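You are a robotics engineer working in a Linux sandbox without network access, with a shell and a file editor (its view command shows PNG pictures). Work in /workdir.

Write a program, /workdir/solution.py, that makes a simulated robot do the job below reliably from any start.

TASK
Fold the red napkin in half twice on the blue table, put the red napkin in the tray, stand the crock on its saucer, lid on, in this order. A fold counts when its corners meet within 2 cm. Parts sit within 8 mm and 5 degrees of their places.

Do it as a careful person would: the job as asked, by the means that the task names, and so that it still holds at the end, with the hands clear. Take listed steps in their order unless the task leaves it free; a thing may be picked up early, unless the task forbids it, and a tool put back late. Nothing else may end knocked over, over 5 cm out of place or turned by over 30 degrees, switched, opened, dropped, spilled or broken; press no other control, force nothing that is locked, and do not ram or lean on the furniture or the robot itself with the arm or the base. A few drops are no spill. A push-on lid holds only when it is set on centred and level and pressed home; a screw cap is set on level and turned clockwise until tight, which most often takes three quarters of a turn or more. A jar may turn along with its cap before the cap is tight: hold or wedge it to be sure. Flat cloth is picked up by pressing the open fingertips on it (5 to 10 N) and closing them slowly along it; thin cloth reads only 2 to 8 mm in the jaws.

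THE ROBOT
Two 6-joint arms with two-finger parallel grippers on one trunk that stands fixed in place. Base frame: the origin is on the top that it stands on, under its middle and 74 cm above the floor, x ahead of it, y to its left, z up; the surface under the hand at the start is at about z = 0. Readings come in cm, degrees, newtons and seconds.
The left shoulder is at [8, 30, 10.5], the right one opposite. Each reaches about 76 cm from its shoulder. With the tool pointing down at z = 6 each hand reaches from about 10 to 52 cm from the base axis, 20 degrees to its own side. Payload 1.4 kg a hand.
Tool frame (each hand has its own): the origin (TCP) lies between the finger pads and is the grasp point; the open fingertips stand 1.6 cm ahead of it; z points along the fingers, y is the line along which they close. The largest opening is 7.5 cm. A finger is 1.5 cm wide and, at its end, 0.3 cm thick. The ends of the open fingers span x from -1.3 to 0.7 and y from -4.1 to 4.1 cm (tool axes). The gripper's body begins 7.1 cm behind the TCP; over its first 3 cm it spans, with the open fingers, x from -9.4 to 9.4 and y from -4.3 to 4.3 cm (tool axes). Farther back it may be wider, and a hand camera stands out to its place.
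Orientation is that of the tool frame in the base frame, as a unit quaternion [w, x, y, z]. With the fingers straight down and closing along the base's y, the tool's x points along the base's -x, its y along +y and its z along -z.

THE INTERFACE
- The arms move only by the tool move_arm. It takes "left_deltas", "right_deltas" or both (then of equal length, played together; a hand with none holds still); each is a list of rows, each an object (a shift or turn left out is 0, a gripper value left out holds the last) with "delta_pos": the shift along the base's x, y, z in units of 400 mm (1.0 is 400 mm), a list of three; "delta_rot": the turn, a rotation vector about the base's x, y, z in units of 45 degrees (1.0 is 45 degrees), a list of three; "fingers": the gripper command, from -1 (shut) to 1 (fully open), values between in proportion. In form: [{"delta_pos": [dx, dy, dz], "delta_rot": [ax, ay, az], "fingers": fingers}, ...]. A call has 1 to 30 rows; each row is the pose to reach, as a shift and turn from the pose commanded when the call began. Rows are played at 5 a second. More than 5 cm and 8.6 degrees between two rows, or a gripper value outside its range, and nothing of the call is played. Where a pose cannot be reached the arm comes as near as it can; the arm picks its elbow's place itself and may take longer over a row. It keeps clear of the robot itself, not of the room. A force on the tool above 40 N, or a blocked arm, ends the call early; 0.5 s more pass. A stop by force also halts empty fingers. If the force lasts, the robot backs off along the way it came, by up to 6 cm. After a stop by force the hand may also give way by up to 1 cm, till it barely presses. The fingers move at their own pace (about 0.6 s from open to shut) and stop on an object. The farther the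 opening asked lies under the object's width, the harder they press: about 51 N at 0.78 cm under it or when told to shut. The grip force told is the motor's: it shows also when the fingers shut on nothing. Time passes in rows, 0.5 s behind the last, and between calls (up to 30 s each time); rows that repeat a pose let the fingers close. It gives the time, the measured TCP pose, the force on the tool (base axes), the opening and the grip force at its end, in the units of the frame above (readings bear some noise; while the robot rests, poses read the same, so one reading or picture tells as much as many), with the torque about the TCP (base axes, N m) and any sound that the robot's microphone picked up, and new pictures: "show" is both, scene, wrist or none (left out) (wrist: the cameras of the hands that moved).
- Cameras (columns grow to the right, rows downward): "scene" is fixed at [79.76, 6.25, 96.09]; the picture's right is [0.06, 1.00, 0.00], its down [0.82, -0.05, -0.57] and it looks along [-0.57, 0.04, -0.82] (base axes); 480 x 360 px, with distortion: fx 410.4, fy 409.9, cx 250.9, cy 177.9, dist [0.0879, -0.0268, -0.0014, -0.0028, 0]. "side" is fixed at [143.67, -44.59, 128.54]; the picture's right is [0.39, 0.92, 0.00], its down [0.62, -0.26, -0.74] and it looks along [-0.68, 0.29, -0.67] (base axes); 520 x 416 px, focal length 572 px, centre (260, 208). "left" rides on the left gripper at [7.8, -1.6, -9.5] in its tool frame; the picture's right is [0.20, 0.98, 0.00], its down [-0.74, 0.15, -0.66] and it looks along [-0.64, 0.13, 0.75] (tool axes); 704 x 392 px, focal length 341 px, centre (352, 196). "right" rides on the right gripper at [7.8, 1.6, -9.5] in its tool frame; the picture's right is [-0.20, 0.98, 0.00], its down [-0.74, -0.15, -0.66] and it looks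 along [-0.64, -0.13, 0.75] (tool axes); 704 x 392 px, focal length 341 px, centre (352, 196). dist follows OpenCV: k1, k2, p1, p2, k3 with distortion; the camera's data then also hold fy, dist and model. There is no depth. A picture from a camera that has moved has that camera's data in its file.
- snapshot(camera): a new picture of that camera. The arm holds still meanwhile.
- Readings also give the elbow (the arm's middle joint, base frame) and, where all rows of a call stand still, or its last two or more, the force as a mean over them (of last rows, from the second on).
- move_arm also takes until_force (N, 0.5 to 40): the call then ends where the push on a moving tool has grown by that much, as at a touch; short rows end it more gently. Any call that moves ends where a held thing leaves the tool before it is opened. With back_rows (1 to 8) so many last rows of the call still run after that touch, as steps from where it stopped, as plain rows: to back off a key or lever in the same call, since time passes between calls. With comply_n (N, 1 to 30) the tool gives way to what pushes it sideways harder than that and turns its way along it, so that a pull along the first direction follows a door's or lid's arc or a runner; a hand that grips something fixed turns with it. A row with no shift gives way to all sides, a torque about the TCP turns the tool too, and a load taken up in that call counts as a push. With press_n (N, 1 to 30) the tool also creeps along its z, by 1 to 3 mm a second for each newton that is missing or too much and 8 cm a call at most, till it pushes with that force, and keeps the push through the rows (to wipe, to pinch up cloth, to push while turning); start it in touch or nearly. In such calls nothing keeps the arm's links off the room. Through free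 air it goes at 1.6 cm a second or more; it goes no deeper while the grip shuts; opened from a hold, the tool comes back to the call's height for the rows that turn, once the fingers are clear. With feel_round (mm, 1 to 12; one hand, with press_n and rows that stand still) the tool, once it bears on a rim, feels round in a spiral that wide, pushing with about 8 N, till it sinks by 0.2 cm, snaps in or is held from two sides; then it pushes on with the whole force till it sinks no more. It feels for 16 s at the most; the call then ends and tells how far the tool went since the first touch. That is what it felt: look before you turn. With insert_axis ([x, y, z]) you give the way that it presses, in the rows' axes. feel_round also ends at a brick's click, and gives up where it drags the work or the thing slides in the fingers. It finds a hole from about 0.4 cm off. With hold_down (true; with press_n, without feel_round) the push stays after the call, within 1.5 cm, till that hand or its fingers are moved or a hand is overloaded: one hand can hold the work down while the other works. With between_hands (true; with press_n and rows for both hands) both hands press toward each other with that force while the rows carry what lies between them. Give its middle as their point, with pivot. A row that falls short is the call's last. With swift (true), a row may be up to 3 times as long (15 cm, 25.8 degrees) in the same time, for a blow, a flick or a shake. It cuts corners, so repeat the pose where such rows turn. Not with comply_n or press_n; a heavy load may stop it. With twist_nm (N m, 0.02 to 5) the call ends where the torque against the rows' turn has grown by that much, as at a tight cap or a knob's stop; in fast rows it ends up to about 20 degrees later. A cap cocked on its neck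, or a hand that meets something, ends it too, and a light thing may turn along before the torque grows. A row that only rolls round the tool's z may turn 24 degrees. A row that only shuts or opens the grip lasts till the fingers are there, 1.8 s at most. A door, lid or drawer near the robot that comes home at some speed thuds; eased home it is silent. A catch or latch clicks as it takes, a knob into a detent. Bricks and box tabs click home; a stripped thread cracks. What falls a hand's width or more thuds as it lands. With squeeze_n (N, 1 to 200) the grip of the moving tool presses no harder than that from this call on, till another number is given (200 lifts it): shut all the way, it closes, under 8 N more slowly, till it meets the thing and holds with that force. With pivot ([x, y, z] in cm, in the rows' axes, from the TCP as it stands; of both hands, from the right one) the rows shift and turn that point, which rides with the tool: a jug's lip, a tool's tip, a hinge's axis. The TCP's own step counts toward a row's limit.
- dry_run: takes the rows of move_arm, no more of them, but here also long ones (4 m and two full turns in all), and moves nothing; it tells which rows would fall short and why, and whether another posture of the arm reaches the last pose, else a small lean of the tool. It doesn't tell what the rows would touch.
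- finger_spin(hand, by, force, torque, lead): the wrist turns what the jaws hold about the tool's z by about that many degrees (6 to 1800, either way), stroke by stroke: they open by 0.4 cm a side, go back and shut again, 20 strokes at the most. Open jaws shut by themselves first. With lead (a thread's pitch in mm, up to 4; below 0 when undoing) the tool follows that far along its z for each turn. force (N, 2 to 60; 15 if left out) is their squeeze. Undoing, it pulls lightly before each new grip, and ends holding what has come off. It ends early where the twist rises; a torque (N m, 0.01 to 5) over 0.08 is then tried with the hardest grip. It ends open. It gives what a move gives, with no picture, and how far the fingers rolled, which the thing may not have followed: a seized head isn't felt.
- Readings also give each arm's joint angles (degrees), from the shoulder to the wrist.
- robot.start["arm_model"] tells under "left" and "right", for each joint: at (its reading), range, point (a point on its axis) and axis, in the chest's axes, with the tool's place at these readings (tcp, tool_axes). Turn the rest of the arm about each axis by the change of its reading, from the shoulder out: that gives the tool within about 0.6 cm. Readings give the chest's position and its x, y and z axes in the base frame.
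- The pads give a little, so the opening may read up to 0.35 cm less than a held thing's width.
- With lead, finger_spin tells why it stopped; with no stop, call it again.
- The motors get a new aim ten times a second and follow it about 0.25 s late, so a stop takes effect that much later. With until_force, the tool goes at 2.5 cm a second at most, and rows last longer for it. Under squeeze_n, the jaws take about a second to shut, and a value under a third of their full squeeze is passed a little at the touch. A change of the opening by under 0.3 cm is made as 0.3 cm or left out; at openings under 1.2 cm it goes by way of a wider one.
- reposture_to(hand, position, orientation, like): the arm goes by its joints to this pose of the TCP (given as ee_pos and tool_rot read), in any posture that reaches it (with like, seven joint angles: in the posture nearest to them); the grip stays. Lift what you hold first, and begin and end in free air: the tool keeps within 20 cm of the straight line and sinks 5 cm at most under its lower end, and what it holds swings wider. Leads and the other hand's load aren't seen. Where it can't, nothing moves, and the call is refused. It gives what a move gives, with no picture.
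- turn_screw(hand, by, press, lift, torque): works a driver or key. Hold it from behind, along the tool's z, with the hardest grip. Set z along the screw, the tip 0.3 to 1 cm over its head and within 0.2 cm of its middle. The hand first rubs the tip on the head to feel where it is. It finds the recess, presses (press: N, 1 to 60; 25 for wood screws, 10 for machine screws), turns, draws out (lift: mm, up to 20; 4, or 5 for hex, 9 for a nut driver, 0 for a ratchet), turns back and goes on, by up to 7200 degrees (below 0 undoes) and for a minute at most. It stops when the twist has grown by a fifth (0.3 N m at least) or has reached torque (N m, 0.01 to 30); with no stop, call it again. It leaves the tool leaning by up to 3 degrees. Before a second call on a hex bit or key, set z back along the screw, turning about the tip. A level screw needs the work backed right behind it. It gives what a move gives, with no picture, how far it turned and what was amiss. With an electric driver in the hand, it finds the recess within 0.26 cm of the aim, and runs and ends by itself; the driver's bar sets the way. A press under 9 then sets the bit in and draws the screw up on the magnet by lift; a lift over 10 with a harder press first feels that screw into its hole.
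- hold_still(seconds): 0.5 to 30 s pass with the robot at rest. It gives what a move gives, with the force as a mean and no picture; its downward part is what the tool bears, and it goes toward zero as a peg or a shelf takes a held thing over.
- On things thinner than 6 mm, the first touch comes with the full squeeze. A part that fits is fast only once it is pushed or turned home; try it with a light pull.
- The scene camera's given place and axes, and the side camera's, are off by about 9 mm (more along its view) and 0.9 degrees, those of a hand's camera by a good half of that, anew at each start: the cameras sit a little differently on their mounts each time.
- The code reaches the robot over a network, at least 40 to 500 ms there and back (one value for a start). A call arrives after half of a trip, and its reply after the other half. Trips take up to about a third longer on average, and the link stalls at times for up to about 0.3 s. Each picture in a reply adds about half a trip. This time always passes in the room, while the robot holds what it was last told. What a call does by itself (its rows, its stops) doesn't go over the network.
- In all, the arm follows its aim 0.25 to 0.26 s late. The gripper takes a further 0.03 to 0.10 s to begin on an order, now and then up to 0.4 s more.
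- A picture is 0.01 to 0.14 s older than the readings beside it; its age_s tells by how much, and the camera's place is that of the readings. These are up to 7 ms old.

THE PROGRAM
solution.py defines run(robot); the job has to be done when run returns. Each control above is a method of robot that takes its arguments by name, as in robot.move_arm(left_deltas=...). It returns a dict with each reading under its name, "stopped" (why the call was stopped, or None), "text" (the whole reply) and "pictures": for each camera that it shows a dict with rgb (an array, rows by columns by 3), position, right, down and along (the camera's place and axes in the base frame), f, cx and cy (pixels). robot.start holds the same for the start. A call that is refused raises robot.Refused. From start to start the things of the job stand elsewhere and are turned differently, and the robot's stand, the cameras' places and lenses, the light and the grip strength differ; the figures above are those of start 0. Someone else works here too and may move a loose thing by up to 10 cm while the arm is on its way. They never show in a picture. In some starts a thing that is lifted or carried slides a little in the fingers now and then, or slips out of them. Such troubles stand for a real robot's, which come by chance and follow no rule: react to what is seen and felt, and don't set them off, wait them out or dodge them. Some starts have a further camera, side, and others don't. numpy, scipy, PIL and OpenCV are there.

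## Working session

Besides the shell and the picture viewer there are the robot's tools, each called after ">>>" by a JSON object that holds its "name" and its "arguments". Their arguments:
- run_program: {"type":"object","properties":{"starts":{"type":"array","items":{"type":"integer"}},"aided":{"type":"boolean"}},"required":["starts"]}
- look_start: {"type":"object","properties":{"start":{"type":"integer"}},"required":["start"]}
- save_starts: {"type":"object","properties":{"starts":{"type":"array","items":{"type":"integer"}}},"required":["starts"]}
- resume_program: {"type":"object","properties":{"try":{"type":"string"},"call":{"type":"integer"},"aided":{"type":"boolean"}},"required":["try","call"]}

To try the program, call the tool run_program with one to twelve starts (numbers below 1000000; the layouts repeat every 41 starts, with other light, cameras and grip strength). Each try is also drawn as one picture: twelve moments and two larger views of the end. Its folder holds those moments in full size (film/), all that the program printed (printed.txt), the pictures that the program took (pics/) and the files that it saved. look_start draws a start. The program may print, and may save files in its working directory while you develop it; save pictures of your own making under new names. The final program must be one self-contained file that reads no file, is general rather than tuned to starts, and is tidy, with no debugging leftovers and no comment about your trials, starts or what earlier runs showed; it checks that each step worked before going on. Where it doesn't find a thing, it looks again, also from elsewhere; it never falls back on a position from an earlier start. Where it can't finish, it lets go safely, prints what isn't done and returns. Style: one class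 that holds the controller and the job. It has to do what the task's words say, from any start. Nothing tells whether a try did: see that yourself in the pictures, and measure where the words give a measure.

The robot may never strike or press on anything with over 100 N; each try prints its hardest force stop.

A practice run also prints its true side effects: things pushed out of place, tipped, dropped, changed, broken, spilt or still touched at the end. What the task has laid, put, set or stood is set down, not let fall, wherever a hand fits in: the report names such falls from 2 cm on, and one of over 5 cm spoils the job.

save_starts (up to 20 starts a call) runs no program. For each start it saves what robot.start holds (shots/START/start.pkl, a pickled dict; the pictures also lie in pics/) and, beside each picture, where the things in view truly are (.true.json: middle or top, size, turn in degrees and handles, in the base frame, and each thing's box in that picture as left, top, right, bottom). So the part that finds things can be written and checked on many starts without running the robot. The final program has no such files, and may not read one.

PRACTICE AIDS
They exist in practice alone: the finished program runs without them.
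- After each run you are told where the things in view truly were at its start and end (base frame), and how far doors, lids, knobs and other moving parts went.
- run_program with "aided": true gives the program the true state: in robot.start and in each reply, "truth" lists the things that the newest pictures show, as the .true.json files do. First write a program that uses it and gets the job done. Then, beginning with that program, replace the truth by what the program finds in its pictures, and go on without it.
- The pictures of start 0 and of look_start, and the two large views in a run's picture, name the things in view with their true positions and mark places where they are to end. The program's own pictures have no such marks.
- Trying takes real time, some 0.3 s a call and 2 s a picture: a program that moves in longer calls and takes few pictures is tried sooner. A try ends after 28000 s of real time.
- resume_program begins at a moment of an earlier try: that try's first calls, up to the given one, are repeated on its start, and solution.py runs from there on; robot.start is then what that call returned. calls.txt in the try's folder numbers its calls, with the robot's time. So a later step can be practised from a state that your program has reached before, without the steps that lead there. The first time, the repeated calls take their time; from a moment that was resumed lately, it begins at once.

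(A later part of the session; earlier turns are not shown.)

```bash
cd /workdir; cat dev/p4_base.py
```

```text
# ---------------------------------------------------------------- controller and job

class Unfinished(Exception):
    """A step of the job could not be done."""


REST = {"left": vec(20, -15, 65, 80, 0, 0), "right": vec(-20, -15, 65, 80, 0, 0)}
SWEEP = [vec(az, -10, 65, 82, 28 * way, 105 * way) for az, way in ((-10, -1), (30, 1), (70, -1), (-30, 1), (20, 0), (85, 1))]
HOME = joints("left", vec(39, 30, 11), DOWN)  # the posture at which the tool's place reads true
SPREAD = np.r_[0.4, 0.4, 0.4, 2.3, 1.3, 2.2, np.full(3, 0.38), np.full(3, 0.35), np.full(3, 0.17)]


class Job:
    def __init__(self, robot):
        self.robot = robot
        self.state = robot.start
        self.errors = {h: np.zeros(15) for h in HANDS}
        self.errors.update(scene=np.zeros(6), side=np.zeros(6))
        self.aim = {h: self.reading(h) for h in HANDS}
        self.jaws = {h: 7.5 for h in HANDS}
        self.adrift = set()  # hands whose aim is known only roughly, since a row fell short
        self.holding = set()  # hands that have pinched the napkin and not let it go
        self.places = {}
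        self.disturbed = False  # whether a thing has been moved since room for the napkin was chosen
        self.lookouts = {}

    # ------------------------------------------------------------ moving

    def reading(self, hand):
        return vec(*self.state[hand + "_ee_pos"]), from_quat(self.state[hand + "_tool_rot"])

    def angles(self, hand):
        return joints(hand, *self.reading(hand))

    def pose(self, hand):
        return self.true(hand, self.angles(hand))

    def shift(self, hand, e):
        return forward(hand, HOME)[0] - forward(hand, HOME + e[:6])[0] + e[12:]

    def true(self, hand, q, errors=None):
        """Where the tool truly is at these readings; the errors are of joints, camera mount and tool."""
        e = self.errors[hand] if errors is None else errors
        p, R = forward(hand, q + e[:6])
        return p + self.shift(hand, e), R

    def width(self, hand):
        return self.state[hand + "_width"]

    def posture(self, hand, p, R):
        """Joint readings that truly put the tool at p, turned as nearly to R as the arm reaches; or None."""
        offsets = self.errors[hand][:6]
        p = p - self.shift(hand, self.errors[hand])
        axis = np.cross(vec(*(p[:2] - BASE[hand]), 0), UP)
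        for extra in sorted(np.arange(-70, 125, 1.5), key=abs):
            leaning = turn(axis, extra) @ R
            q = joints(hand, p, leaning)
            for _ in range(3):
                if abs(q[5]) > 113:
                    leaning = turn(leaning[:, 2], math.copysign(112, q[5]) - q[5]) @ leaning
                    q = joints(hand, p, leaning)
            if slack(q - offsets) > 0 and unhindered(hand, q):
                return q - offsets
        return None

    def command(self, hand, p, R):
        q = self.posture(hand, p, R)
        if q is None:
            raise Unfinished("a place is out of reach")
        return q

    def exactly(self, hand, p, R, margin=1.0):
        """The arm's balls if it reaches this very pose, else None."""
        q = joints(hand, p - self.shift(hand, self.errors[hand]), R)
        if slack(q - self.errors[hand][:6]) > margin and unhindered(hand, q):
            return body(hand, q)
        return None

    def leeway(self, poses):
        """The least shift along x that brings all of these (hand, place, turn) into reach."""
        for x in sorted(np.arange(-15, 15.1, 1.5), key=lambda x: abs(x - 0.1)):
            if all(self.posture(hand, p + (x, 0, 0), R) is not None for hand, p, R in poses):
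                return vec(x, 0, 0)
        raise Unfinished("a place is out of reach")

    def within_reach(self, hand, p, R):
        """This pose of an empty hand, shifted along x as far as need be, or else with the tool upright."""
        try:
            return p + self.leeway([(hand, p, R)]), R
        except Unfinished:
            R = tool(heading(p[:2] - BASE[hand]))
            return p + self.leeway([(hand, p, R)]), R

    def play(self, tracks, jaws=None, rest=0, **options):
        """Send each hand through its joint angles, a row each; jaws gives openings in cm, one or one a row."""
        count = max(len(t) for t in tracks.values()) + rest
        for first in range(0, count, 30):
            rows, aim, widths = {}, {}, {}
            for hand, track in tracks.items():
                p0, R0 = self.aim[hand]
                opening = np.broadcast_to((jaws or {}).get(hand, self.jaws[hand]), count)
                rows[hand + "_deltas"] = []
                for k in range(first, min(count, first + 30)):
                    p, R = aim[hand] = forward(hand, track[min(k, len(track) - 1)])
                    widths[hand] = float(opening[k])
                    rows[hand + "_deltas"].append({"delta_pos": ((p - p0) / 40).tolist(),
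                                                   "delta_rot": (rotvec(R @ R0.T) / 45).tolist(),
                                                   "fingers": min(1.0, widths[hand] / 3.75 - 1)})
            try:
                self.state = self.robot.move_arm(**rows, **options)
            except self.robot.Refused as refusal:
                raise Unfinished(f"a move was refused ({refusal})") from refusal
            self.aim.update(aim)
            self.jaws.update(widths)
            if self.state["stopped"] or "out of reach" in self.state["text"]:
                for hand in tracks:
                    if self.state["stopped"] or "short by 0.0 cm" not in self.state["text"]:
                        self.aim[hand] = self.reading(hand)
                    else:
                        self.aim[hand] = self.aim[hand][0], self.reading(hand)[1]
                if not self.state["stopped"]:
                    self.adrift.update(tracks)
                return False
        return True

    def thin(self, routes, step):
        """Rows along finely sampled joint routes, none longer than step cm or the matching turn."""
        def resampled(route, marks, way):
            return np.array([np.interp(marks, way, joint) for joint in np.transpose(route)]).T
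        routes = {h: resampled(r, np.arange(2 * len(r) - 1) / 2, range(len(r))) for h, r in routes.items()}
        lengths = []
        for hand, route in routes.items():
            poses = [forward(hand, q) for q in route]
            lengths.append([max(np.linalg.norm(b[0] - a[0]) / step,
                                np.linalg.norm(rotvec(b[1] @ a[1].T)) / max(7.5, 1.65 * step))
                            for a, b in zip(poses, poses[1:])])
        way = np.r_[0, np.cumsum(np.max(lengths, axis=0) + 1e-6)]
        marks = np.linspace(0, way[-1], math.ceil(way[-1]) + 1)[1:]
        return {h: resampled(r, marks, way) for h, r in routes.items()}

    def aimed(self, hand):
        return joints(hand, *self.aim[hand])

    def route(self, hand, goal):
        """Joint angles on the way to these, with the hand kept up."""
        route = np.linspace(self.aimed(hand), goal, 21)
        floor = min(forward(hand, route[0])[0][2], forward(hand, goal)[0][2], 14)
        for q in route[1:-1]:
            while forward(hand, q)[0][2] < floor and q[1] > -30:
                q[1] -= 1
        return route

    def swing(self, goals, jaws=None, step=8.0, **options):
        """Go by the joints to these angles, with empty hands; by way of their rest if the arms would come close."""
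        left, right = (self.route(h, goals.get(h, self.aimed(h)))[2:-2:2] for h in HANDS)
        idle = [h for h in HANDS if h not in self.holding]
        if idle and min(gap(body("left", a), body("right", b)) for a, b in zip(left, right)) < APART - 1:
            self.play(self.thin({h: self.route(h, REST[h]) for h in idle}, step), swift=True)
        return self.play(self.thin({h: self.route(h, q) for h, q in goals.items()}, step), jaws, swift=step > 4.6, **options)

    def rest(self, *hands):
        """Take empty hands out of the way."""
        if any(np.abs(self.aimed(h) - REST[h]).max() > 0.1 for h in hands):
            self.swing({h: REST[h] for h in hands})
        for hand in self.adrift.intersection(hands):
            p, R = self.aim[hand] = forward(hand, REST[hand])
            self.state = self.robot.reposture_to(hand=hand, position=p.tolist(), orientation=to_quat(R),
                                                 like=self.state[hand + "_joint angles"])
            self.adrift.remove(hand)

    def glide(self, ways, jaws=None, step=4.0, **options):
        """Take each hand in straight lines through its list of true poses."""
        routes = {}
        for hand, way in ways.items():
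            way = [self.true(hand, self.aimed(hand))] + list(way)
            route = [self.aimed(hand)]
            for (p0, R0), (p1, R1) in zip(way, way[1:]):
                spin = rotvec(R1 @ R0.T)
                for s in np.linspace(0, 1, 9)[1:]:
                    R = Rotation.from_rotvec(spin * s, degrees=True).as_matrix() @ R0
                    q = self.posture(hand, p0 + (p1 - p0) * s, R)
                    route.append(route[-1] if q is None else q)
            routes[hand] = route
        return self.play(self.thin(routes, step), jaws, **options)

    def settle(self, goals, within=0.15, tries=3):
        """Take out what the soft joints lag behind these true poses."""
        for _ in range(tries):
            tracks = {}
            for hand, (p, R) in goals.items():
                q = self.posture(hand, p, R)
                if q is not None and np.linalg.norm(self.pose(hand)[0] - p) > within:
                    tracks[hand] = [self.aimed(hand) + np.clip(q - self.angles(hand), -2, 2)]
                    tracks[hand][0][3] = min(tracks[hand][0][3], 87.0)
            if not tracks or not self.play(tracks):
                break

    def hold(self, jaws, rows=1, **options):
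        return self.play({h: [self.aimed(h)] * rows for h in jaws}, jaws, **options)

    # ------------------------------------------------------------ seeing

    def placed(self, view, errors=None):
        """The view with its camera where it truly was."""
        e = self.errors[view["name"]] if errors is None else errors
        if view["name"] in HANDS:
            p, R = self.true(view["name"], view["q"], e)
            at, axes = self.mount(view["name"], e)
            return dict(view, at=p + R @ at, axes=axes @ R.T)
        spin = Rotation.from_rotvec(e[3:], degrees=True).as_matrix()
        return dict(view, at=view["given"][0] + e[:3], axes=view["given"][1] @ spin.T)

    def mount(self, hand, errors=None):
        e = self.errors[hand] if errors is None else errors
        return CAMERA_AT[hand] + e[6:9], CAMERA_AXES[hand] @ Rotation.from_rotvec(e[9:12], degrees=True).as_matrix().T

    def view(self, name, picture):
        rgb = np.asarray(picture["rgb"])
        smooth = cv2.GaussianBlur(rgb.astype(np.float32), (0, 0), 0.8)
        view = {"name": name, "rgb": rgb, "f": picture["f"], "fy": picture.get("fy", picture["f"]),
                "cx": picture["cx"], "cy": picture["cy"], "dist": picture.get("dist"),
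                "given": (vec(*picture["position"]), np.array([picture["right"], picture["down"], picture["along"]])),
                "tints": tints(rgb), "warm": smooth[..., 0] - smooth[..., 2], "free": np.ones(rgb.shape[:2], np.uint8)}
        view["is"] = materials(view["tints"])
        if name in HANDS:
            view["q"], view["width"] = self.angles(name), self.width(name)
            view["free"] = unhidden(*self.mount(name), view["width"], 7 if self.errors[name].any() else 20)
        return self.placed(view)

    def look(self, name):
        return self.view(name, self.robot.snapshot(camera=name)["pictures"][name])

    def lookout_table(self, hand):
        """Random postures at base angle 0 from which the hand camera looks downward."""
        if hand not in self.lookouts:
            rng = np.random.default_rng(0)
            rows = []
            for q in rng.uniform([0, -28, 32, 55, -55, -112], [0, 65, 125, 82, 55, 112], (4000, 6)):
                p, R = forward(hand, q)
                at, axes = p + R @ CAMERA_AT[hand], CAMERA_AXES[hand] @ R.T
                if p[2] > 13 and at[2] > 17 and axes[2, 2] < -0.45 and p[0] > 16:
                    rows.append((q, at - vec(*BASE[hand], 0), axes, p[2]))
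            self.lookouts[hand] = [np.array(column) for column in zip(*rows)]
        return self.lookouts[hand]

    def lookout(self, hand, points, width, unlike=(), other=None, above=13):
        """Joint angles from which the hand camera shows these points best."""
        qs, at, axes, height = self.lookout_table(hand)
        free = unhidden(*self.mount(hand), width, 18)
        free[:14], free[-14:], free[:, :14], free[:, -14:] = 0, 0, 0, 0
        local = points[::1 + len(points) // 24] - vec(*BASE[hand], 0)
        ranked = []
        for az in np.clip(heading(local.mean(0)) + np.arange(-30, 31, 10), -95, 95):
            sight = (local @ turn(UP, az))[None] - at[:, None]
            d = sight @ axes.transpose(0, 2, 1)
            uv = (vec(352, 196) + 340.7 * d[..., :2] / np.maximum(d[..., 2:], 0.5)).astype(int)
            seen = free[np.clip(uv[..., 1], 0, 391), np.clip(uv[..., 0], 0, 703)]
            far = np.linalg.norm(sight, axis=2)
            merit = (seen * np.minimum(1, 30 / far) * (sight[..., 2] / far) ** 2).mean(1) * seen.mean(1) ** 2
            q = qs + vec(az, 0, 0, 0, 0, 0)
            score = merit * np.exp(-np.abs(q - self.aimed(hand)).max(1) / 400) * (height > above)
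            for used in unlike:
                score = score * step_up(np.abs(q - used).max(1), 0, 110)
            ranked += [(score[i], q[i]) for i in np.argsort(-score)[:40]]
        others = body(OTHER[hand], self.aimed(OTHER[hand]) if other is None else other)
        for score, q in sorted(ranked, key=lambda r: -r[0]):
            way = np.linspace(q, self.aimed(hand), 7)[:5]
            if all(gap(body(hand, on_way), others) > APART + 1 and unhindered(hand, on_way) for on_way in way):
                return q - self.errors[hand][:6]
        return REST[hand]

    # ------------------------------------------------------------ finding the things, and the arms' errors

    def visit(self, goals, width=7.5):
        """Pictures from the hand cameras at these joint angles."""
        self.swing(goals, {h: width for h in goals}, step=9.0, rest=1)
        return [self.look(h) for h in goals]

    def find_things(self, views):
        taken = []
        for name, room in (("tray", 15), ("saucer", 8), ("lid", 7), ("crock", 7), ("napkin", 0)):
            self.places[name] = spot(views, name, taken)
            if self.places[name] is not None:
                taken.append((self.places[name], room))
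        return len(taken) == 5

    def survey(self):
        """Find every thing, and fit the errors of joints and cameras to the things' outlines."""
        views = [self.view(n, p) for n, p in self.state["pictures"].items()]
        self.glide({h: [(self.pose(h)[0] + 5 * UP, turn(self.pose(h)[1][:, 1], -15) @ self.pose(h)[1])] for h in HANDS})
        for k, posture in enumerate(SWEEP):
            views += self.visit({h: posture * MIRROR[h] for h in HANDS})
            if k in (1, 2):
                views += [self.look(n) for n in ("scene", "side") if n in self.robot.start["pictures"]]
            if k and self.find_things(views):
                break
        else:
            raise Unfinished("not found: " + ", ".join(n for n, p in self.places.items() if p is None))
        self.calibrate(views, (30, 14, 7))
        used = {h: [v["q"] for v in views if v["name"] == h] for h in HANDS}
        for k in range(4):
            goals = {}
            for hand in HANDS:
                near = sorted(STUFF, key=lambda n: np.linalg.norm(self.places[n][:2] - BASE[hand]))
                near = [n for n in near if np.linalg.norm(self.places[n][:2] - BASE[hand]) < 48] or near[:1]
                name = near[k % len(near)]
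                goals[hand] = self.lookout(hand, outline(name, self.places[name])[::4], 7.5, used[hand][1:],
                                           goals.get(OTHER[hand], REST[OTHER[hand]]))
                used[hand].append(goals[hand])
            views += self.visit(goals)
        self.calibrate(views, (14, 7, 4))
        self.inside = table_top([self.placed(v) for v in views])

    def spotted(self, views, name):
        """A thing's rough place in these pictures, away from the other things; or None."""
        others = [n for n in STUFF if n != name and name != "napkin"]
        return spot(views, name, [(self.places[n], 15 if n == "tray" else 4) for n in others])

    def search(self, name):
        """Look round the table for a thing whose place is not known any more."""
        self.rest(*HANDS)
        views = [self.look("scene")]
        for posture in SWEEP:
            views += self.visit({h: posture * MIRROR[h] for h in HANDS}, 0.0)
            found = self.spotted(views, name)
            if found is not None:
                self.places[name] = found
                return
        raise Unfinished(f"the {name} is not to be seen")

    def watch(self, view, names=STUFF):
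        """Follow the rigid things that a picture of the scene shows away from their places; which they are."""
        moved = []
        for name in names:
            found = measure([view], name, self.places[name])
            rough = self.spotted([view], name) if found is None else None
            found = found if rough is None else measure([view], name, rough)
            if found is not None and 1.5 < np.linalg.norm((found - self.places[name])[:2]) < 13:
                self.places[name] = found
                moved.append(name)
        self.disturbed |= bool(moved)
        return moved

    def calibrate(self, views, reaches):
        """Least squares over the errors of arms and cameras and the places of the rigid things."""
        names = list(self.errors) + list(STUFF)
        value = lambda n: self.errors[n] if n in self.errors else self.places[n]
        ends = np.cumsum([len(value(n)) for n in names])
        part = {n: np.arange(end - len(value(n)), end) for n, end in zip(names, ends)}
        x = np.concatenate([value(n) for n in names])
        mean, spread = x.copy(), np.full(len(x), 3.0)
        for n in self.errors:
            mean[part[n]], spread[part[n]] = 0, SPREAD if n in HANDS else 0.6
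        spread[[part[n][2] for n in RIMS]] = 0.01
        tips = {(h, side): [] for h in HANDS for side in (-1, 1)}
        for view in views:
            if view["name"] in HANDS and view["width"] > 7.3:
                for side, uv in view.setdefault("tips", fingertips(view)).items():
                    tips[view["name"], side].append(uv)

        def tip_misfit(hand, side, uv):
            def misfit(x):
                at, axes = self.mount(hand, x[part[hand]])
                return (project(dict(HAND_LENS, at=at, axes=axes), tip_point(side, 7.5))[0] - uv) / 1.2
            return misfit, part[hand][6:12], 99.0, 1.0

        def rim_misfit(view, reach):
            now = self.placed(view, x[part[view["name"]]])
            seen = {n: rim_edges(now, n, x[part[n]], reach if view["name"] in HANDS else reach / 2) for n in STUFF}
            seen = {n: s for n, s in seen.items() if len(s[0]) > 7}

            def misfit(x):
                now = self.placed(view, x[part[view["name"]]])
                return np.concatenate([((project(now, outline(n, x[part[n]])[k])[0] - uv) * normal).sum(1)
                                       for n, (k, uv, normal) in seen.items()])
            count = sum(len(s[0]) for s in seen.values())
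            noise = 1.5 if view["name"] in HANDS else 0.7
            return misfit, np.concatenate([part[n] for n in [view["name"], *seen]]), reach / 3, \
                min(1, 10 / count) / noise ** 2 if count else 0

        for reach in reaches:
            terms = [tip_misfit(h, side, np.median(uv, axis=0)) for (h, side), uv in tips.items() if uv]
            terms += [t for t in (rim_misfit(v, reach) for v in views) if t[3]]
            slopes = [np.transpose([(f(x + 0.01 * (np.arange(len(x)) == i)) - f(x)) * 100 for i in used])
                      for f, used, _, _ in terms]
            for _ in range(6):
                H, g = np.diag(spread ** -2), (x - mean) / spread ** 2
                for (f, used, scale, weight), J in zip(terms, slopes):
                    r = f(x)
                    w = weight / (1 + (r / scale) ** 2)
                    H[np.ix_(used, used)] += J.T @ (J * w[:, None])
                    g[used] += J.T @ (w * r)
                x = x - np.linalg.solve(H, g)
        for n in names:
            value(n)[:] = x[part[n]]
```

```bash
cd /workdir; cat dev/p5_spread.py
```

```text
    # ------------------------------------------------------------ room on the table

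    def clearance(self, xy, things=STUFF):
        """Level distance from points to the nearest of these things or part of the robot's stand."""
        gaps = [distance_to(n, self.places[n], xy) for n in things] + [np.linalg.norm(xy, axis=-1) - 6]
        for hand in HANDS:
            local = np.abs(xy - BASE[hand]) - (4.5, 10)
            gaps.append(np.linalg.norm(np.maximum(local, 0), axis=-1) + np.minimum(local.max(-1), 0))
        return np.min(gaps, axis=0)

    def room(self, things):
        """The coarse map's points, and their distance from these things and the table's edge."""
        xy = plane(MAP_ORIGIN, MAP_STEP, MAP_SHAPE, 0)[..., :2]
        room = np.minimum(self.clearance(xy, things), self.inside + 1.5)
        return xy, np.where((self.inside > -1) & (xy[..., 0] > 0), room, -50).astype(np.float32)

    def margin(self, xy):
        """How far the outermost of these points lies inside the table's edge."""
        return sample(self.inside, (np.reshape(xy, (-1, 2)) - MAP_ORIGIN)[:, ::-1] / MAP_STEP + 0.5, -1).min()

    def best_zone(self, things):
        """Merit, middle and turn of the best square among these things on which to lay the napkin out."""
        xy, room = self.room(things)
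        grid = (np.indices((91, 91)) - 45.0).transpose(1, 2, 0) * MAP_STEP
        best = (-np.inf,)
        for angle in range(-50, 51, 5):
            axes = turn(UP, angle)[:2, :2]
            score = cv2.erode(room, (np.abs(grid @ axes).max(2) <= SIDE / 2).astype(np.uint8))
            score = np.minimum(score, 4) + 2 * np.minimum(score, 0)
            for hand, side in zip(HANDS, (1, -1)):
                near, far = (np.linalg.norm(xy + axes @ (u, 14 * side) - BASE[hand], axis=2) for u in (-14, 14))
                score = score - 0.1 * np.maximum(far - 46, 0) - 0.7 * np.maximum(np.maximum(near, far) - 57, 0)
                score = score - 0.25 * np.maximum(18 - near, 0)
                arm = xy + axes @ (-14, 14 * side) - BASE[hand]
                along = np.clip(-(arm @ BASE[hand]) / (arm ** 2).sum(2).clip(1), 0, 1)
                score = score - 0.4 * np.maximum(16 - np.linalg.norm(BASE[hand] + along[..., None] * arm, axis=2), 0)
            best = max(best, (score.max() - abs(angle) / 15, *xy[np.unravel_index(score.argmax(), score.shape)], angle))
        return best

    def plan_zone(self):
        """Choose that square; the things that have to make way for it."""
        options = []
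        for movable in ((), ("lid",), ("crock",), ("lid", "crock")):
            merit, *zone = self.best_zone([n for n in STUFF if n not in movable])
            options.append((merit - 4 * len(movable), zone, movable))
            if max(options)[0] > 3 - 4 * max(1, len(movable)):
                break
        merit, zone, movable = max(options)
        self.middle, self.axes = vec(*zone[:2], 0), turn(UP, zone[2])
        self.near = min(HANDS, key=lambda h: np.linalg.norm(self.middle[:2] - BASE[h]))
        self.far = OTHER[self.near]
        return movable

    def at(self, ahead, aside, z, hand):
        """A point given from the middle of that square; aside counts toward this hand's side."""
        return self.middle + self.axes @ vec(ahead, aside if hand == "left" else -aside, z)

    # ------------------------------------------------------------ handling cloth

    def hidden(self, camera):
        """Balls of the arms that stand between a camera and the table."""
        return [ball for h in HANDS for ball in body(h, self.angles(h) + self.errors[h][:6])[:6 if h == camera else None]
                if h != camera or ball[2] < 15]

    def map_napkin(self, hands, guess, matters=None, sharp=3.2):
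        """Picture the napkin, which should lie about a ring of points, till its outline is known where it matters."""
        points = plane(guess.mean(0)[:2] - CELL * CELLS / 2, CELL, (CELLS, CELLS), guess[0, 2])
        evidence = np.zeros((2, CELLS, CELLS))
        used = {h: [] for h in hands}
        wanted = guess
        for k in range(4):
            hand = min(hands, key=lambda h: np.linalg.norm(wanted.mean(0)[:2] - BASE[h]) + 12 * len(used[h]))
            used[hand].append(self.lookout(hand, wanted, 0.0, used[hand]))
            views = self.visit({hand: used[hand][-1]}, 0.0)
            if not k:
                views.append(self.look("scene"))
                self.watch(views[-1])
            for view in views:
                evidence = np.maximum(evidence, cloth_evidence(view, points, self.hidden(view["name"])))
            mask = silhouette(*evidence)
            if mask.sum() * CELL ** 2 > 30:
                edge = cv2.morphologyEx(mask, cv2.MORPH_GRADIENT, np.ones((7, 7), np.uint8)) > 0
                wanted = points[edge & (evidence.max(0) < sharp)]
                wanted = wanted[matters(wanted[:, :2])] if matters else wanted
                if len(wanted) < 40:
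                    break
        if mask.sum() * CELL ** 2 <= 30:
            raise Unfinished("the napkin is not to be seen")
        self.places["napkin"] = points[mask > 0].mean(0)
        return shape_of(points[..., :2], mask)

    def stance(self, hand, point, across, opening, other=None, askew=90, roll=0, overhang=-0.3):
        """The tool's turn for a pinch at a point, closing as nearly along a direction as it can; or None."""
        others = body(OTHER[hand], self.aimed(OTHER[hand]) if other is None else other)
        crockery = np.array([[*self.places["crock"][:2], 2, 6.5], [*self.places["lid"][:2], 0, 4.5]])
        options = []
        for step in range(0, 360, 10):
            yaw, off = heading(across) + 90 + step, abs(wrap(step, 180))
            fingers = point + np.outer((-1, 1), turn(UP, yaw)[:2, 1]) * opening / 2
            room = min(self.clearance(fingers, RIMS).min() - 1, self.margin(fingers) + overhang,
                       np.abs(distance_to("tray", self.places["tray"], fingers)).min() - 0.4)
            cost = off / 20 + abs(wrap(yaw - heading(point - BASE[hand]) - roll)) / 100 + 3 * max(0, 1.0 - room)
            if off <= askew and room > 0.3:
                options += [(cost + abs(lean) / 15, yaw, lean) for lean in range(-30, 41, 5)]
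        for cost, yaw, lean in sorted(options):
            R = tool(yaw, lean)
            low, high = (self.exactly(hand, vec(*point, z) - 1.6 * R[:, 2], R) for z in (-1, 4))
            if low is not None and high is not None and gap(low, others) > APART and gap(low[6:-1], crockery) > 0.5:
                return R
        return None

    def edge_grip(self, hand, edge, way, opening, layers=1, **options):
        """Point and turn for a pinch with one finger on the cloth and one on the table beside its edge; or None."""
        point = edge + opening / 4 * way
        R = self.stance(hand, point, way, opening, **options)
        return None if R is None else (point, dipped(R, -6.5 * (layers + 2 * math.hypot(*R[:2, 2])) / opening * way))

    def both(self, grip):
        """Grips for the two hands at once, by a function of a hand and the other's posture; or None."""
        grips, other = {}, REST[self.near]
        for hand in (self.far, self.near):
            grips[hand] = grip(hand, other)
            if grips[hand] is None:
                return None
            other = self.command(hand, vec(*grips[hand][0], 1.5), grips[hand][1])
        return grips

    def nudge(self, shifts, step=2.5, **options):
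        """Shift the hands' aims, keeping what settle() has made up for."""
        ways = {}
        for hand, shift in shifts.items():
            p, R = self.true(hand, self.aimed(hand))
            ways[hand] = [(p + shift, R)]
        return self.glide(ways, step=step, **options)

    def tip(self, hand):
        p, R = self.pose(hand)
        return p + 1.6 * R[:, 2]

    def level(self, xy):
        """Height of what lies under a point: the table or the tray's floor."""
        return 0.6 if distance_to("tray", self.places["tray"], xy[:2]) < 0 else 0.0

    def press(self, grips, opening, within=0.3):
        """Set the fingertips down at each hand's point and turn, and press; how far they were sent below the touch."""
        # A leaning finger touches with its edge and slides ahead; the arm gives, which raises the finger farther from its base.
        touch = {h: vec(*(xy - 1.5 * R[:2, 2]), self.level(xy) + 0.5 * abs(R[2, 0])) for h, (xy, R) in grips.items()}
        turns = {h: dipped(R, 1.1 * unit(xy - BASE[h])) for h, (xy, R) in grips.items()}
        above = lambda z: {h: (touch[h] + z * UP - 1.6 * R[:, 2], R) for h, R in turns.items()}
        self.swing({h: self.command(h, *self.within_reach(h, *pose)) for h, pose in above(9).items()}, {h: opening for h in grips})
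        self.glide({h: [pose] for h, pose in above(2.5).items()}, step=3.0)
        self.settle(above(2.5), within, tries=2)
        if any(np.linalg.norm((self.tip(h) - touch[h])[:2]) > 1.2 for h in grips):
            self.nudge({h: 7 * UP for h in grips})
            raise Unfinished("a hand did not get to the napkin")
        depth = {h: 0.3 + 0.024 * np.linalg.norm(xy - BASE[h]) for h, (xy, R) in grips.items()}
        self.nudge({h: (touch[h][2] - depth[h] - self.tip(h)[2]) * UP for h in grips}, step=0.8)
        more = {h: min(0.7, (10 - self.state[h + "_force"][2]) / 8) for h in grips if self.state[h + "_force"][2] < 7}
        if more:
            self.nudge({h: -d * UP for h, d in more.items()})
        return {h: d + more.get(h, 0) for h, d in depth.items()}

    def pinch(self, grips, opening, within=0.3):
        """Press the open fingertips on the cloth, shut them slowly and lift a little; where they shut."""
        depth = self.press(grips, opening, within)
        widths = np.r_[np.linspace(opening, 1.3, math.ceil((opening - 1.3) / 1.5) + 1)[1:], 0]
        self.holding.update(grips)
        self.hold({h: widths for h in grips}, len(widths))
        spots = {h: self.tip(h) for h in grips}
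        self.nudge({h: (2.5 + depth[h]) * UP for h in grips})
        return spots

    def holds(self, hand):
        return self.jaws[hand] == 0 and self.width(hand) > 0.04

    def let_go(self, hands, opening=4.0):
        """Open, draw the fingers back and make sure that no cloth has stayed on them."""
        low = {h: self.pose(h) for h in hands}
        ways = {h: [(p - 4 * R[:, 2] + z * UP, R) for z in (0, 5)] for h, (p, R) in low.items()}
        self.holding.difference_update(hands)
        for attempt in range(4):
            self.hold({h: opening for h in hands})
            self.glide({h: [self.within_reach(h, *pose) for pose in ways[h]] for h in hands}, step=3.0)
            self.hold({h: 0 for h in hands})
            hands = [h for h in hands if self.holds(h)]
            if not hands:
                return
            self.glide({h: [(low[h][0] + UP, low[h][1])] for h in hands}, step=3.0)
            opening = (1.5, 7.5, 4.0, 4.0)[attempt]
        raise Unfinished("the napkin clings to a finger")

    def carry(self, ways, step=4.0, rest=0):
        """Take the fingertips that hold the napkin through these points, each with the tool's turn if the arm reaches so."""
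        poses = {h: [] for h in ways}
        for stop in zip(*ways.values()):
            shift = self.leeway([(h, p - 1.6 * R[:, 2], R) for h, (p, R) in zip(ways, stop)])
            for hand, (p, R) in zip(ways, stop):
                R = self.true(hand, self.command(hand, p + shift - 1.6 * R[:, 2], R))[1]
                poses[hand].append((p + shift - 1.6 * R[:, 2], R))
        self.glide(poses, step=step, rest=rest)
        if self.state["stopped"] or not all(map(self.holds, ways)):
            raise Unfinished("the napkin slipped out of the fingers")

    def radial(self, hand, p, lean=15):
        return tool(heading(p[:2] - BASE[hand]), lean)

    def put_down(self):
        """Lower whatever the hands may still hold of the napkin onto the table, and clear them."""
        hands = sorted(self.holding)
        idle = [h for h in HANDS if h not in hands]
        if idle:
            self.nudge({h: max(0.1, 10 - self.tip(h)[2]) * UP for h in idle})
            self.rest(*idle)
        if hands:
            if max(self.tip(h)[2] for h in hands) > 7:
                ends = {h: self.at(-5, 11, 3, h) for h in hands}
                self.glide({h: [(p + 1.6 * UP, self.radial(h, p))] for h, p in ends.items()})
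            self.let_go(hands)

    # ------------------------------------------------------------ laying the napkin out

    def take(self, hand, shape, merit, **options):
        """Pinch the napkin at the best tip of its outline that can be got at; where it is held."""
        for opening, layers in ((4.0, 1), (5.0, 1.8), (6.0, 2.5), (4.5, 0.7)):
            score = merit(shape.rim) + 6 * pointed(shape)
            for _ in range(12):
                tip = shape.rim[score.argmax()]
                grip = self.edge_grip(hand, tip, inward(shape, tip), opening, layers, **options)
                if grip:
                    break
                score[np.linalg.norm(shape.rim - tip, axis=1) < 3] -= 100
            else:
                break
            spot = self.pinch({hand: grip}, opening)[hand]
            if self.width(hand) > 0.11:
                return spot
            self.let_go([hand])
            shape = self.map_napkin([hand], ring(tip, 8, 0.3), lambda xy: np.linalg.norm(xy - tip, axis=1) < 9)
        raise Unfinished("the napkin could not be pinched")

    def stretch(self, middle, turns, span):
        """Draw the hands apart until the cloth between them is taut; the span at which it is."""
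        while True:
            self.carry({h: [(middle + self.axes[:, 1] * side * span / 2, turns[h])] for h, side in zip(HANDS, (1, -1))}, rest=1)
            got = (self.tip("left") - self.tip("right")) @ self.axes[:, 1]
            if span - got > 2.5 or span > 39.5:
                return got
            span += 4.5

    def lay_out(self, square=False):
        """Lift the napkin with both hands and lay it on the table toward the robot.

        If they hold two neighbouring corners squarely, the tools turn with the cloth, so that its edge stays straight.
        """
        def pair(ahead, z, span):
            edge = max(12, span / 2)
            return {self.far: self.at(ahead, edge, z, self.far), self.near: self.at(ahead, edge - span, z, self.far)}

        def turns(slope):
            if not square:
                return {h: self.radial(h, self.at(-5, 12, 0, h)) for h in HANDS}
            down, across = turn(self.axes[:, 1], slope) @ self.axes[:, 0], {h: self.middle - self.at(0, 1, 0, h) for h in HANDS}
            return {h: aligned(sense[h] * (across[h] - down), -UP) for h in HANDS}

        def through(*stops, **options):
            self.carry({h: [(pair(ahead, z, span)[h], turns(slope)[h]) for ahead, z, slope in stops] for h in HANDS}, **options)
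        tips = {h: self.tip(h) for h in HANDS}
        sense = {h: np.sign(self.pose(h)[1][:, 0] @ (tips[OTHER[h]] - tips[h])) for h in HANDS}
        span = np.linalg.norm((tips["left"] - tips["right"])[:2])
        raised = pair(4, 33, span - 2)
        self.carry({h: [(vec(*(0.96 * tips[h] + 0.04 * tips[OTHER[h]])[:2], 16), self.pose(h)[1]), (raised[h], turns(90)[h])]
                    for h in HANDS})
        span = self.stretch(sum(raised.values()) / 2, turns(90), span + 2) + 0.3
        deep, low = (29, 1.5) if span < 33 else (25, 3.5)
        first, last = deep - 5, -13.5
        while np.linalg.norm(pair(first, 0, span)[self.far][:2] - BASE[self.far]) > 71:
            first -= 1
        last += max(0, self.leeway([(h, p + 1.6 * UP, turns(0)[h]) for h, p in pair(last, low, span).items()])[0])
        through((first, deep + 3, 90), rest=3)
        # Unless it is to stay, the far side is drawn in further, to where it is easily pinched.
        rise = 0 if square else 2 * max(0, last + deep - 11)
        through((first - 3, deep - 1, 80), (last + 9, 8 + rise / 2, 40), (last, low + rise, 0), (last, low, 0), step=3.0)

    def lift_heap(self, hand, shape):
        """Take the napkin by a part that sticks out and let it hang."""
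        def merit(rim):
            cramped = 3 * np.maximum(4 - np.abs(self.clearance(rim)), 0)
            reach = np.linalg.norm(rim - BASE[hand], axis=1)
            return np.linalg.norm(rim - rim.mean(0), axis=1) - cramped - np.maximum(np.abs(reach - 36) - 16, 0)
        self.rest(OTHER[hand])
        here = self.take(hand, shape, merit)
        self.carry({hand: [(vec(*(0.8 * here + 0.2 * self.middle)[:2], 30), self.radial(hand, here))]})

    def draw_out(self, shape):
        """Let the heap hang from one hand and trail it on the table; the other hand takes the corner that hung lowest."""
        near, far = self.near, self.far
        if np.linalg.norm(shape.rim - BASE[near], axis=1).min() > 50:
            self.lift_heap(far, shape)
            self.carry({far: [(p, self.radial(far, self.middle)) for p in (self.at(0, 12, 42, far), self.at(0, -3, 4, far))]})
            self.let_go([far])
            self.rest(far)
            shape = self.map_napkin([near], ring(self.middle, 12, 0.3))
        self.lift_heap(near, shape)
        top, end = self.at(2, 24, 40, far), self.at(-4, -20, 9, far)
        self.carry({near: [(p, self.radial(near, top)) for p in (self.at(2, 10, 45, far), top)]}, rest=3)
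        self.carry({near: [(end, tool(0.6 * heading(top - end) + 0.4 * heading(end[:2] - BASE[near]), 25))]})
        way = unit((top - end)[:2])
        shape = self.map_napkin([far], ring(self.at(0, 5, 0, far), 9, 0.3), lambda xy: (xy - end[:2]) @ way > 12)
        self.take(far, shape, lambda rim: rim @ way)

    def take_next(self, shape, way):
        """With the free hand take the corner, one side's length from the held one, that lies farthest along a way."""
        held = self.tip(self.far)[:2]

        def merit(rim):
            return rim @ way - 3 * np.maximum(np.abs(np.linalg.norm(rim - held, axis=1) - 26.5) - 5, 0)
        self.take(self.near, shape, merit)

    def side_corners(self, shape, ks):
        """The tips of the outline at two corners, if they are a side's length apart with straight cloth between; else None."""
        box = corners(shape, self.axes[:, 0])
        a, b = box[list(ks)]
        along = unit(a - b)
        edge = shape.rim[np.abs((shape.rim - a) @ (-along[1], along[0])) < 8]
        if abs(np.linalg.norm(a - b) - SIDE) < 2.5 and blunt(shape, (a, b)).max() < 2.8 and ragged(edge, box) < 2 and shape.area > 550:
            return {"left": nearest(shape.rim, a), "right": nearest(shape.rim, b)}
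        return None

    def open_out(self):
        """Lay the napkin out from both hands, going from corner to corner till it hangs by one of its sides."""
        ahead = self.axes[:2, 0]
        for again in (True, True, True, False):
            self.lay_out()
            self.let_go([self.near])
            held = self.tip(self.far)[:2]
            shape = self.map_napkin([self.near], ring(self.at(6, 0, 0, self.far), 15, 0.3), lambda xy: (xy - held) @ ahead > 10)
            if not again or self.side_corners(shape, FAR):
                break
            self.take_next(shape, ahead)
        self.let_go([self.far])

    def side_grips(self, shape, tips):
        """Grips on two neighbouring corners, rolled so that the tools can turn with the cloth; or None."""
        return self.both(lambda h, other: self.edge_grip(h, tips[h], inward(shape, tips[h]), 4.0, other=other, askew=50, roll=self.roll(h)))

    def roll(self, hand):
        return math.copysign(90, (self.at(0, 14, 0, hand)[:2] - BASE[hand]) @ self.axes[:2, 1])

    def take_side(self, grips):
        """Take two neighbouring corners, one with each hand."""
        self.pinch(grips, 4.0)
        for hand in [h for h in HANDS if self.width(h) <= 0.11]:
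            self.let_go([hand])
            point = grips[hand][0]
            shape = self.map_napkin([hand], ring(point, 8, 0.3), lambda xy: np.linalg.norm(xy - point, axis=1) < 9)
            self.take(hand, shape, lambda rim: -np.linalg.norm(rim - point, axis=1), roll=self.roll(hand))

    def stroke(self, grips, ways):
        """One finger of each hand holds the cloth down while the other slides out against a way."""
        self.rest(*[h for h in HANDS if h not in grips])
        depth = self.press(grips, 1.3)
        widths = np.linspace(1.3, 7.0, 6)[1:]
        tracks = {}
        for hand in grips:
            p, R = self.true(hand, self.aimed(hand))
            out = -R[:, 1] * np.sign(R[:2, 1] @ ways[hand]) * (1, 1, 0)
            tracks[hand] = [self.command(hand, p + (w / 2 - 0.3) * out, R) for w in widths]
        self.play(tracks, {h: widths for h in grips})
        self.nudge({h: (6 + depth[h]) * UP for h in grips})

    def smooth(self, box, ks):
        """Stroke these corners flat, two at once if the hands reach."""
        def grip(hand, k, other):
            way = diagonal(box, k)
            R = self.stance(hand, box[k] + 1.2 * way, way, 6.0, other, askew=20, overhang=9)
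            return None if R is None or self.margin(box[k] + 4 * way) < 0.8 else (box[k] + 4.2 * way, dipped(R, 1.8 * way))
        grips = len(ks) == 2 and self.both(lambda h, other: grip(h, ks[HANDS.index(h)], other))
        if grips:
            return self.stroke(grips, {h: diagonal(box, k) for h, k in zip(HANDS, ks)})
        for k in ks:
            for hand in sorted(HANDS, key=lambda h: abs(np.linalg.norm(box[k] - BASE[h]) - 36)):
                found = grip(hand, k, REST[OTHER[hand]])
                if found:
                    self.stroke({hand: found}, {hand: diagonal(box, k)})
                    break

    def lies_ready(self, shape, box):
        """Whether the napkin lies flat, with its far corners on the table and in reach."""
        reach = max(np.linalg.norm(box[k] - BASE[h]) for h, k in zip(HANDS, FAR))
        return np.abs(sides(box) - SIDE).max() < 1.5 and blunt(shape, box).max() < 2.2 and ragged(shape.rim, box) < 1.5 \
            and self.margin([box[k] + 2.5 * diagonal(box, k) for k in FAR]) > 0 and reach < 66

    def spread(self):
        """Lay the napkin out flat; its corners then, and grips on the near two."""
        guess, order, strokes = ring(self.places["napkin"], 11, 0.3), [FAR, NEAR], 0
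        for _ in range(16):
            shape = self.map_napkin(HANDS, guess)
            if self.disturbed:
                self.make_room()
                continue
            box, guess = corners(shape, self.axes[:, 0]), ring(self.middle, 19, 0.3)
            tips = {ks: self.side_corners(shape, ks) for ks in order}
            grips = {ks: tips[ks] and self.side_grips(shape, tips[ks]) for ks in order}
            if grips[NEAR] and self.lies_ready(shape, box):
                curled = [k for k in FAR if blunt(shape, box)[k] > (0.6, 0.95, 9)[strokes]]
                if not curled:
                    return box, grips[NEAR]
                self.smooth(box, curled)
                strokes += 1
                continue
            strokes = 0
            if any(grips.values()):
                order.sort(key=lambda ks: not grips[ks])
                self.take_side(grips[order[0]])
                self.lay_out(square=True)
                self.let_go(HANDS, 3.0)
                order.reverse()
                continue
            if shape.area > 650:
                across = unit((self.at(0, -1, 0, self.far) - self.middle)[:2])
                self.rest(self.near)
                self.take(self.far, shape, lambda rim: rim @ (0.5 * self.axes[:2, 0] - across))
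                self.take_next(shape, across)
            else:
                self.draw_out(shape)
            self.open_out()
            order = [FAR, NEAR]
        raise Unfinished("the napkin would not lie flat")
```

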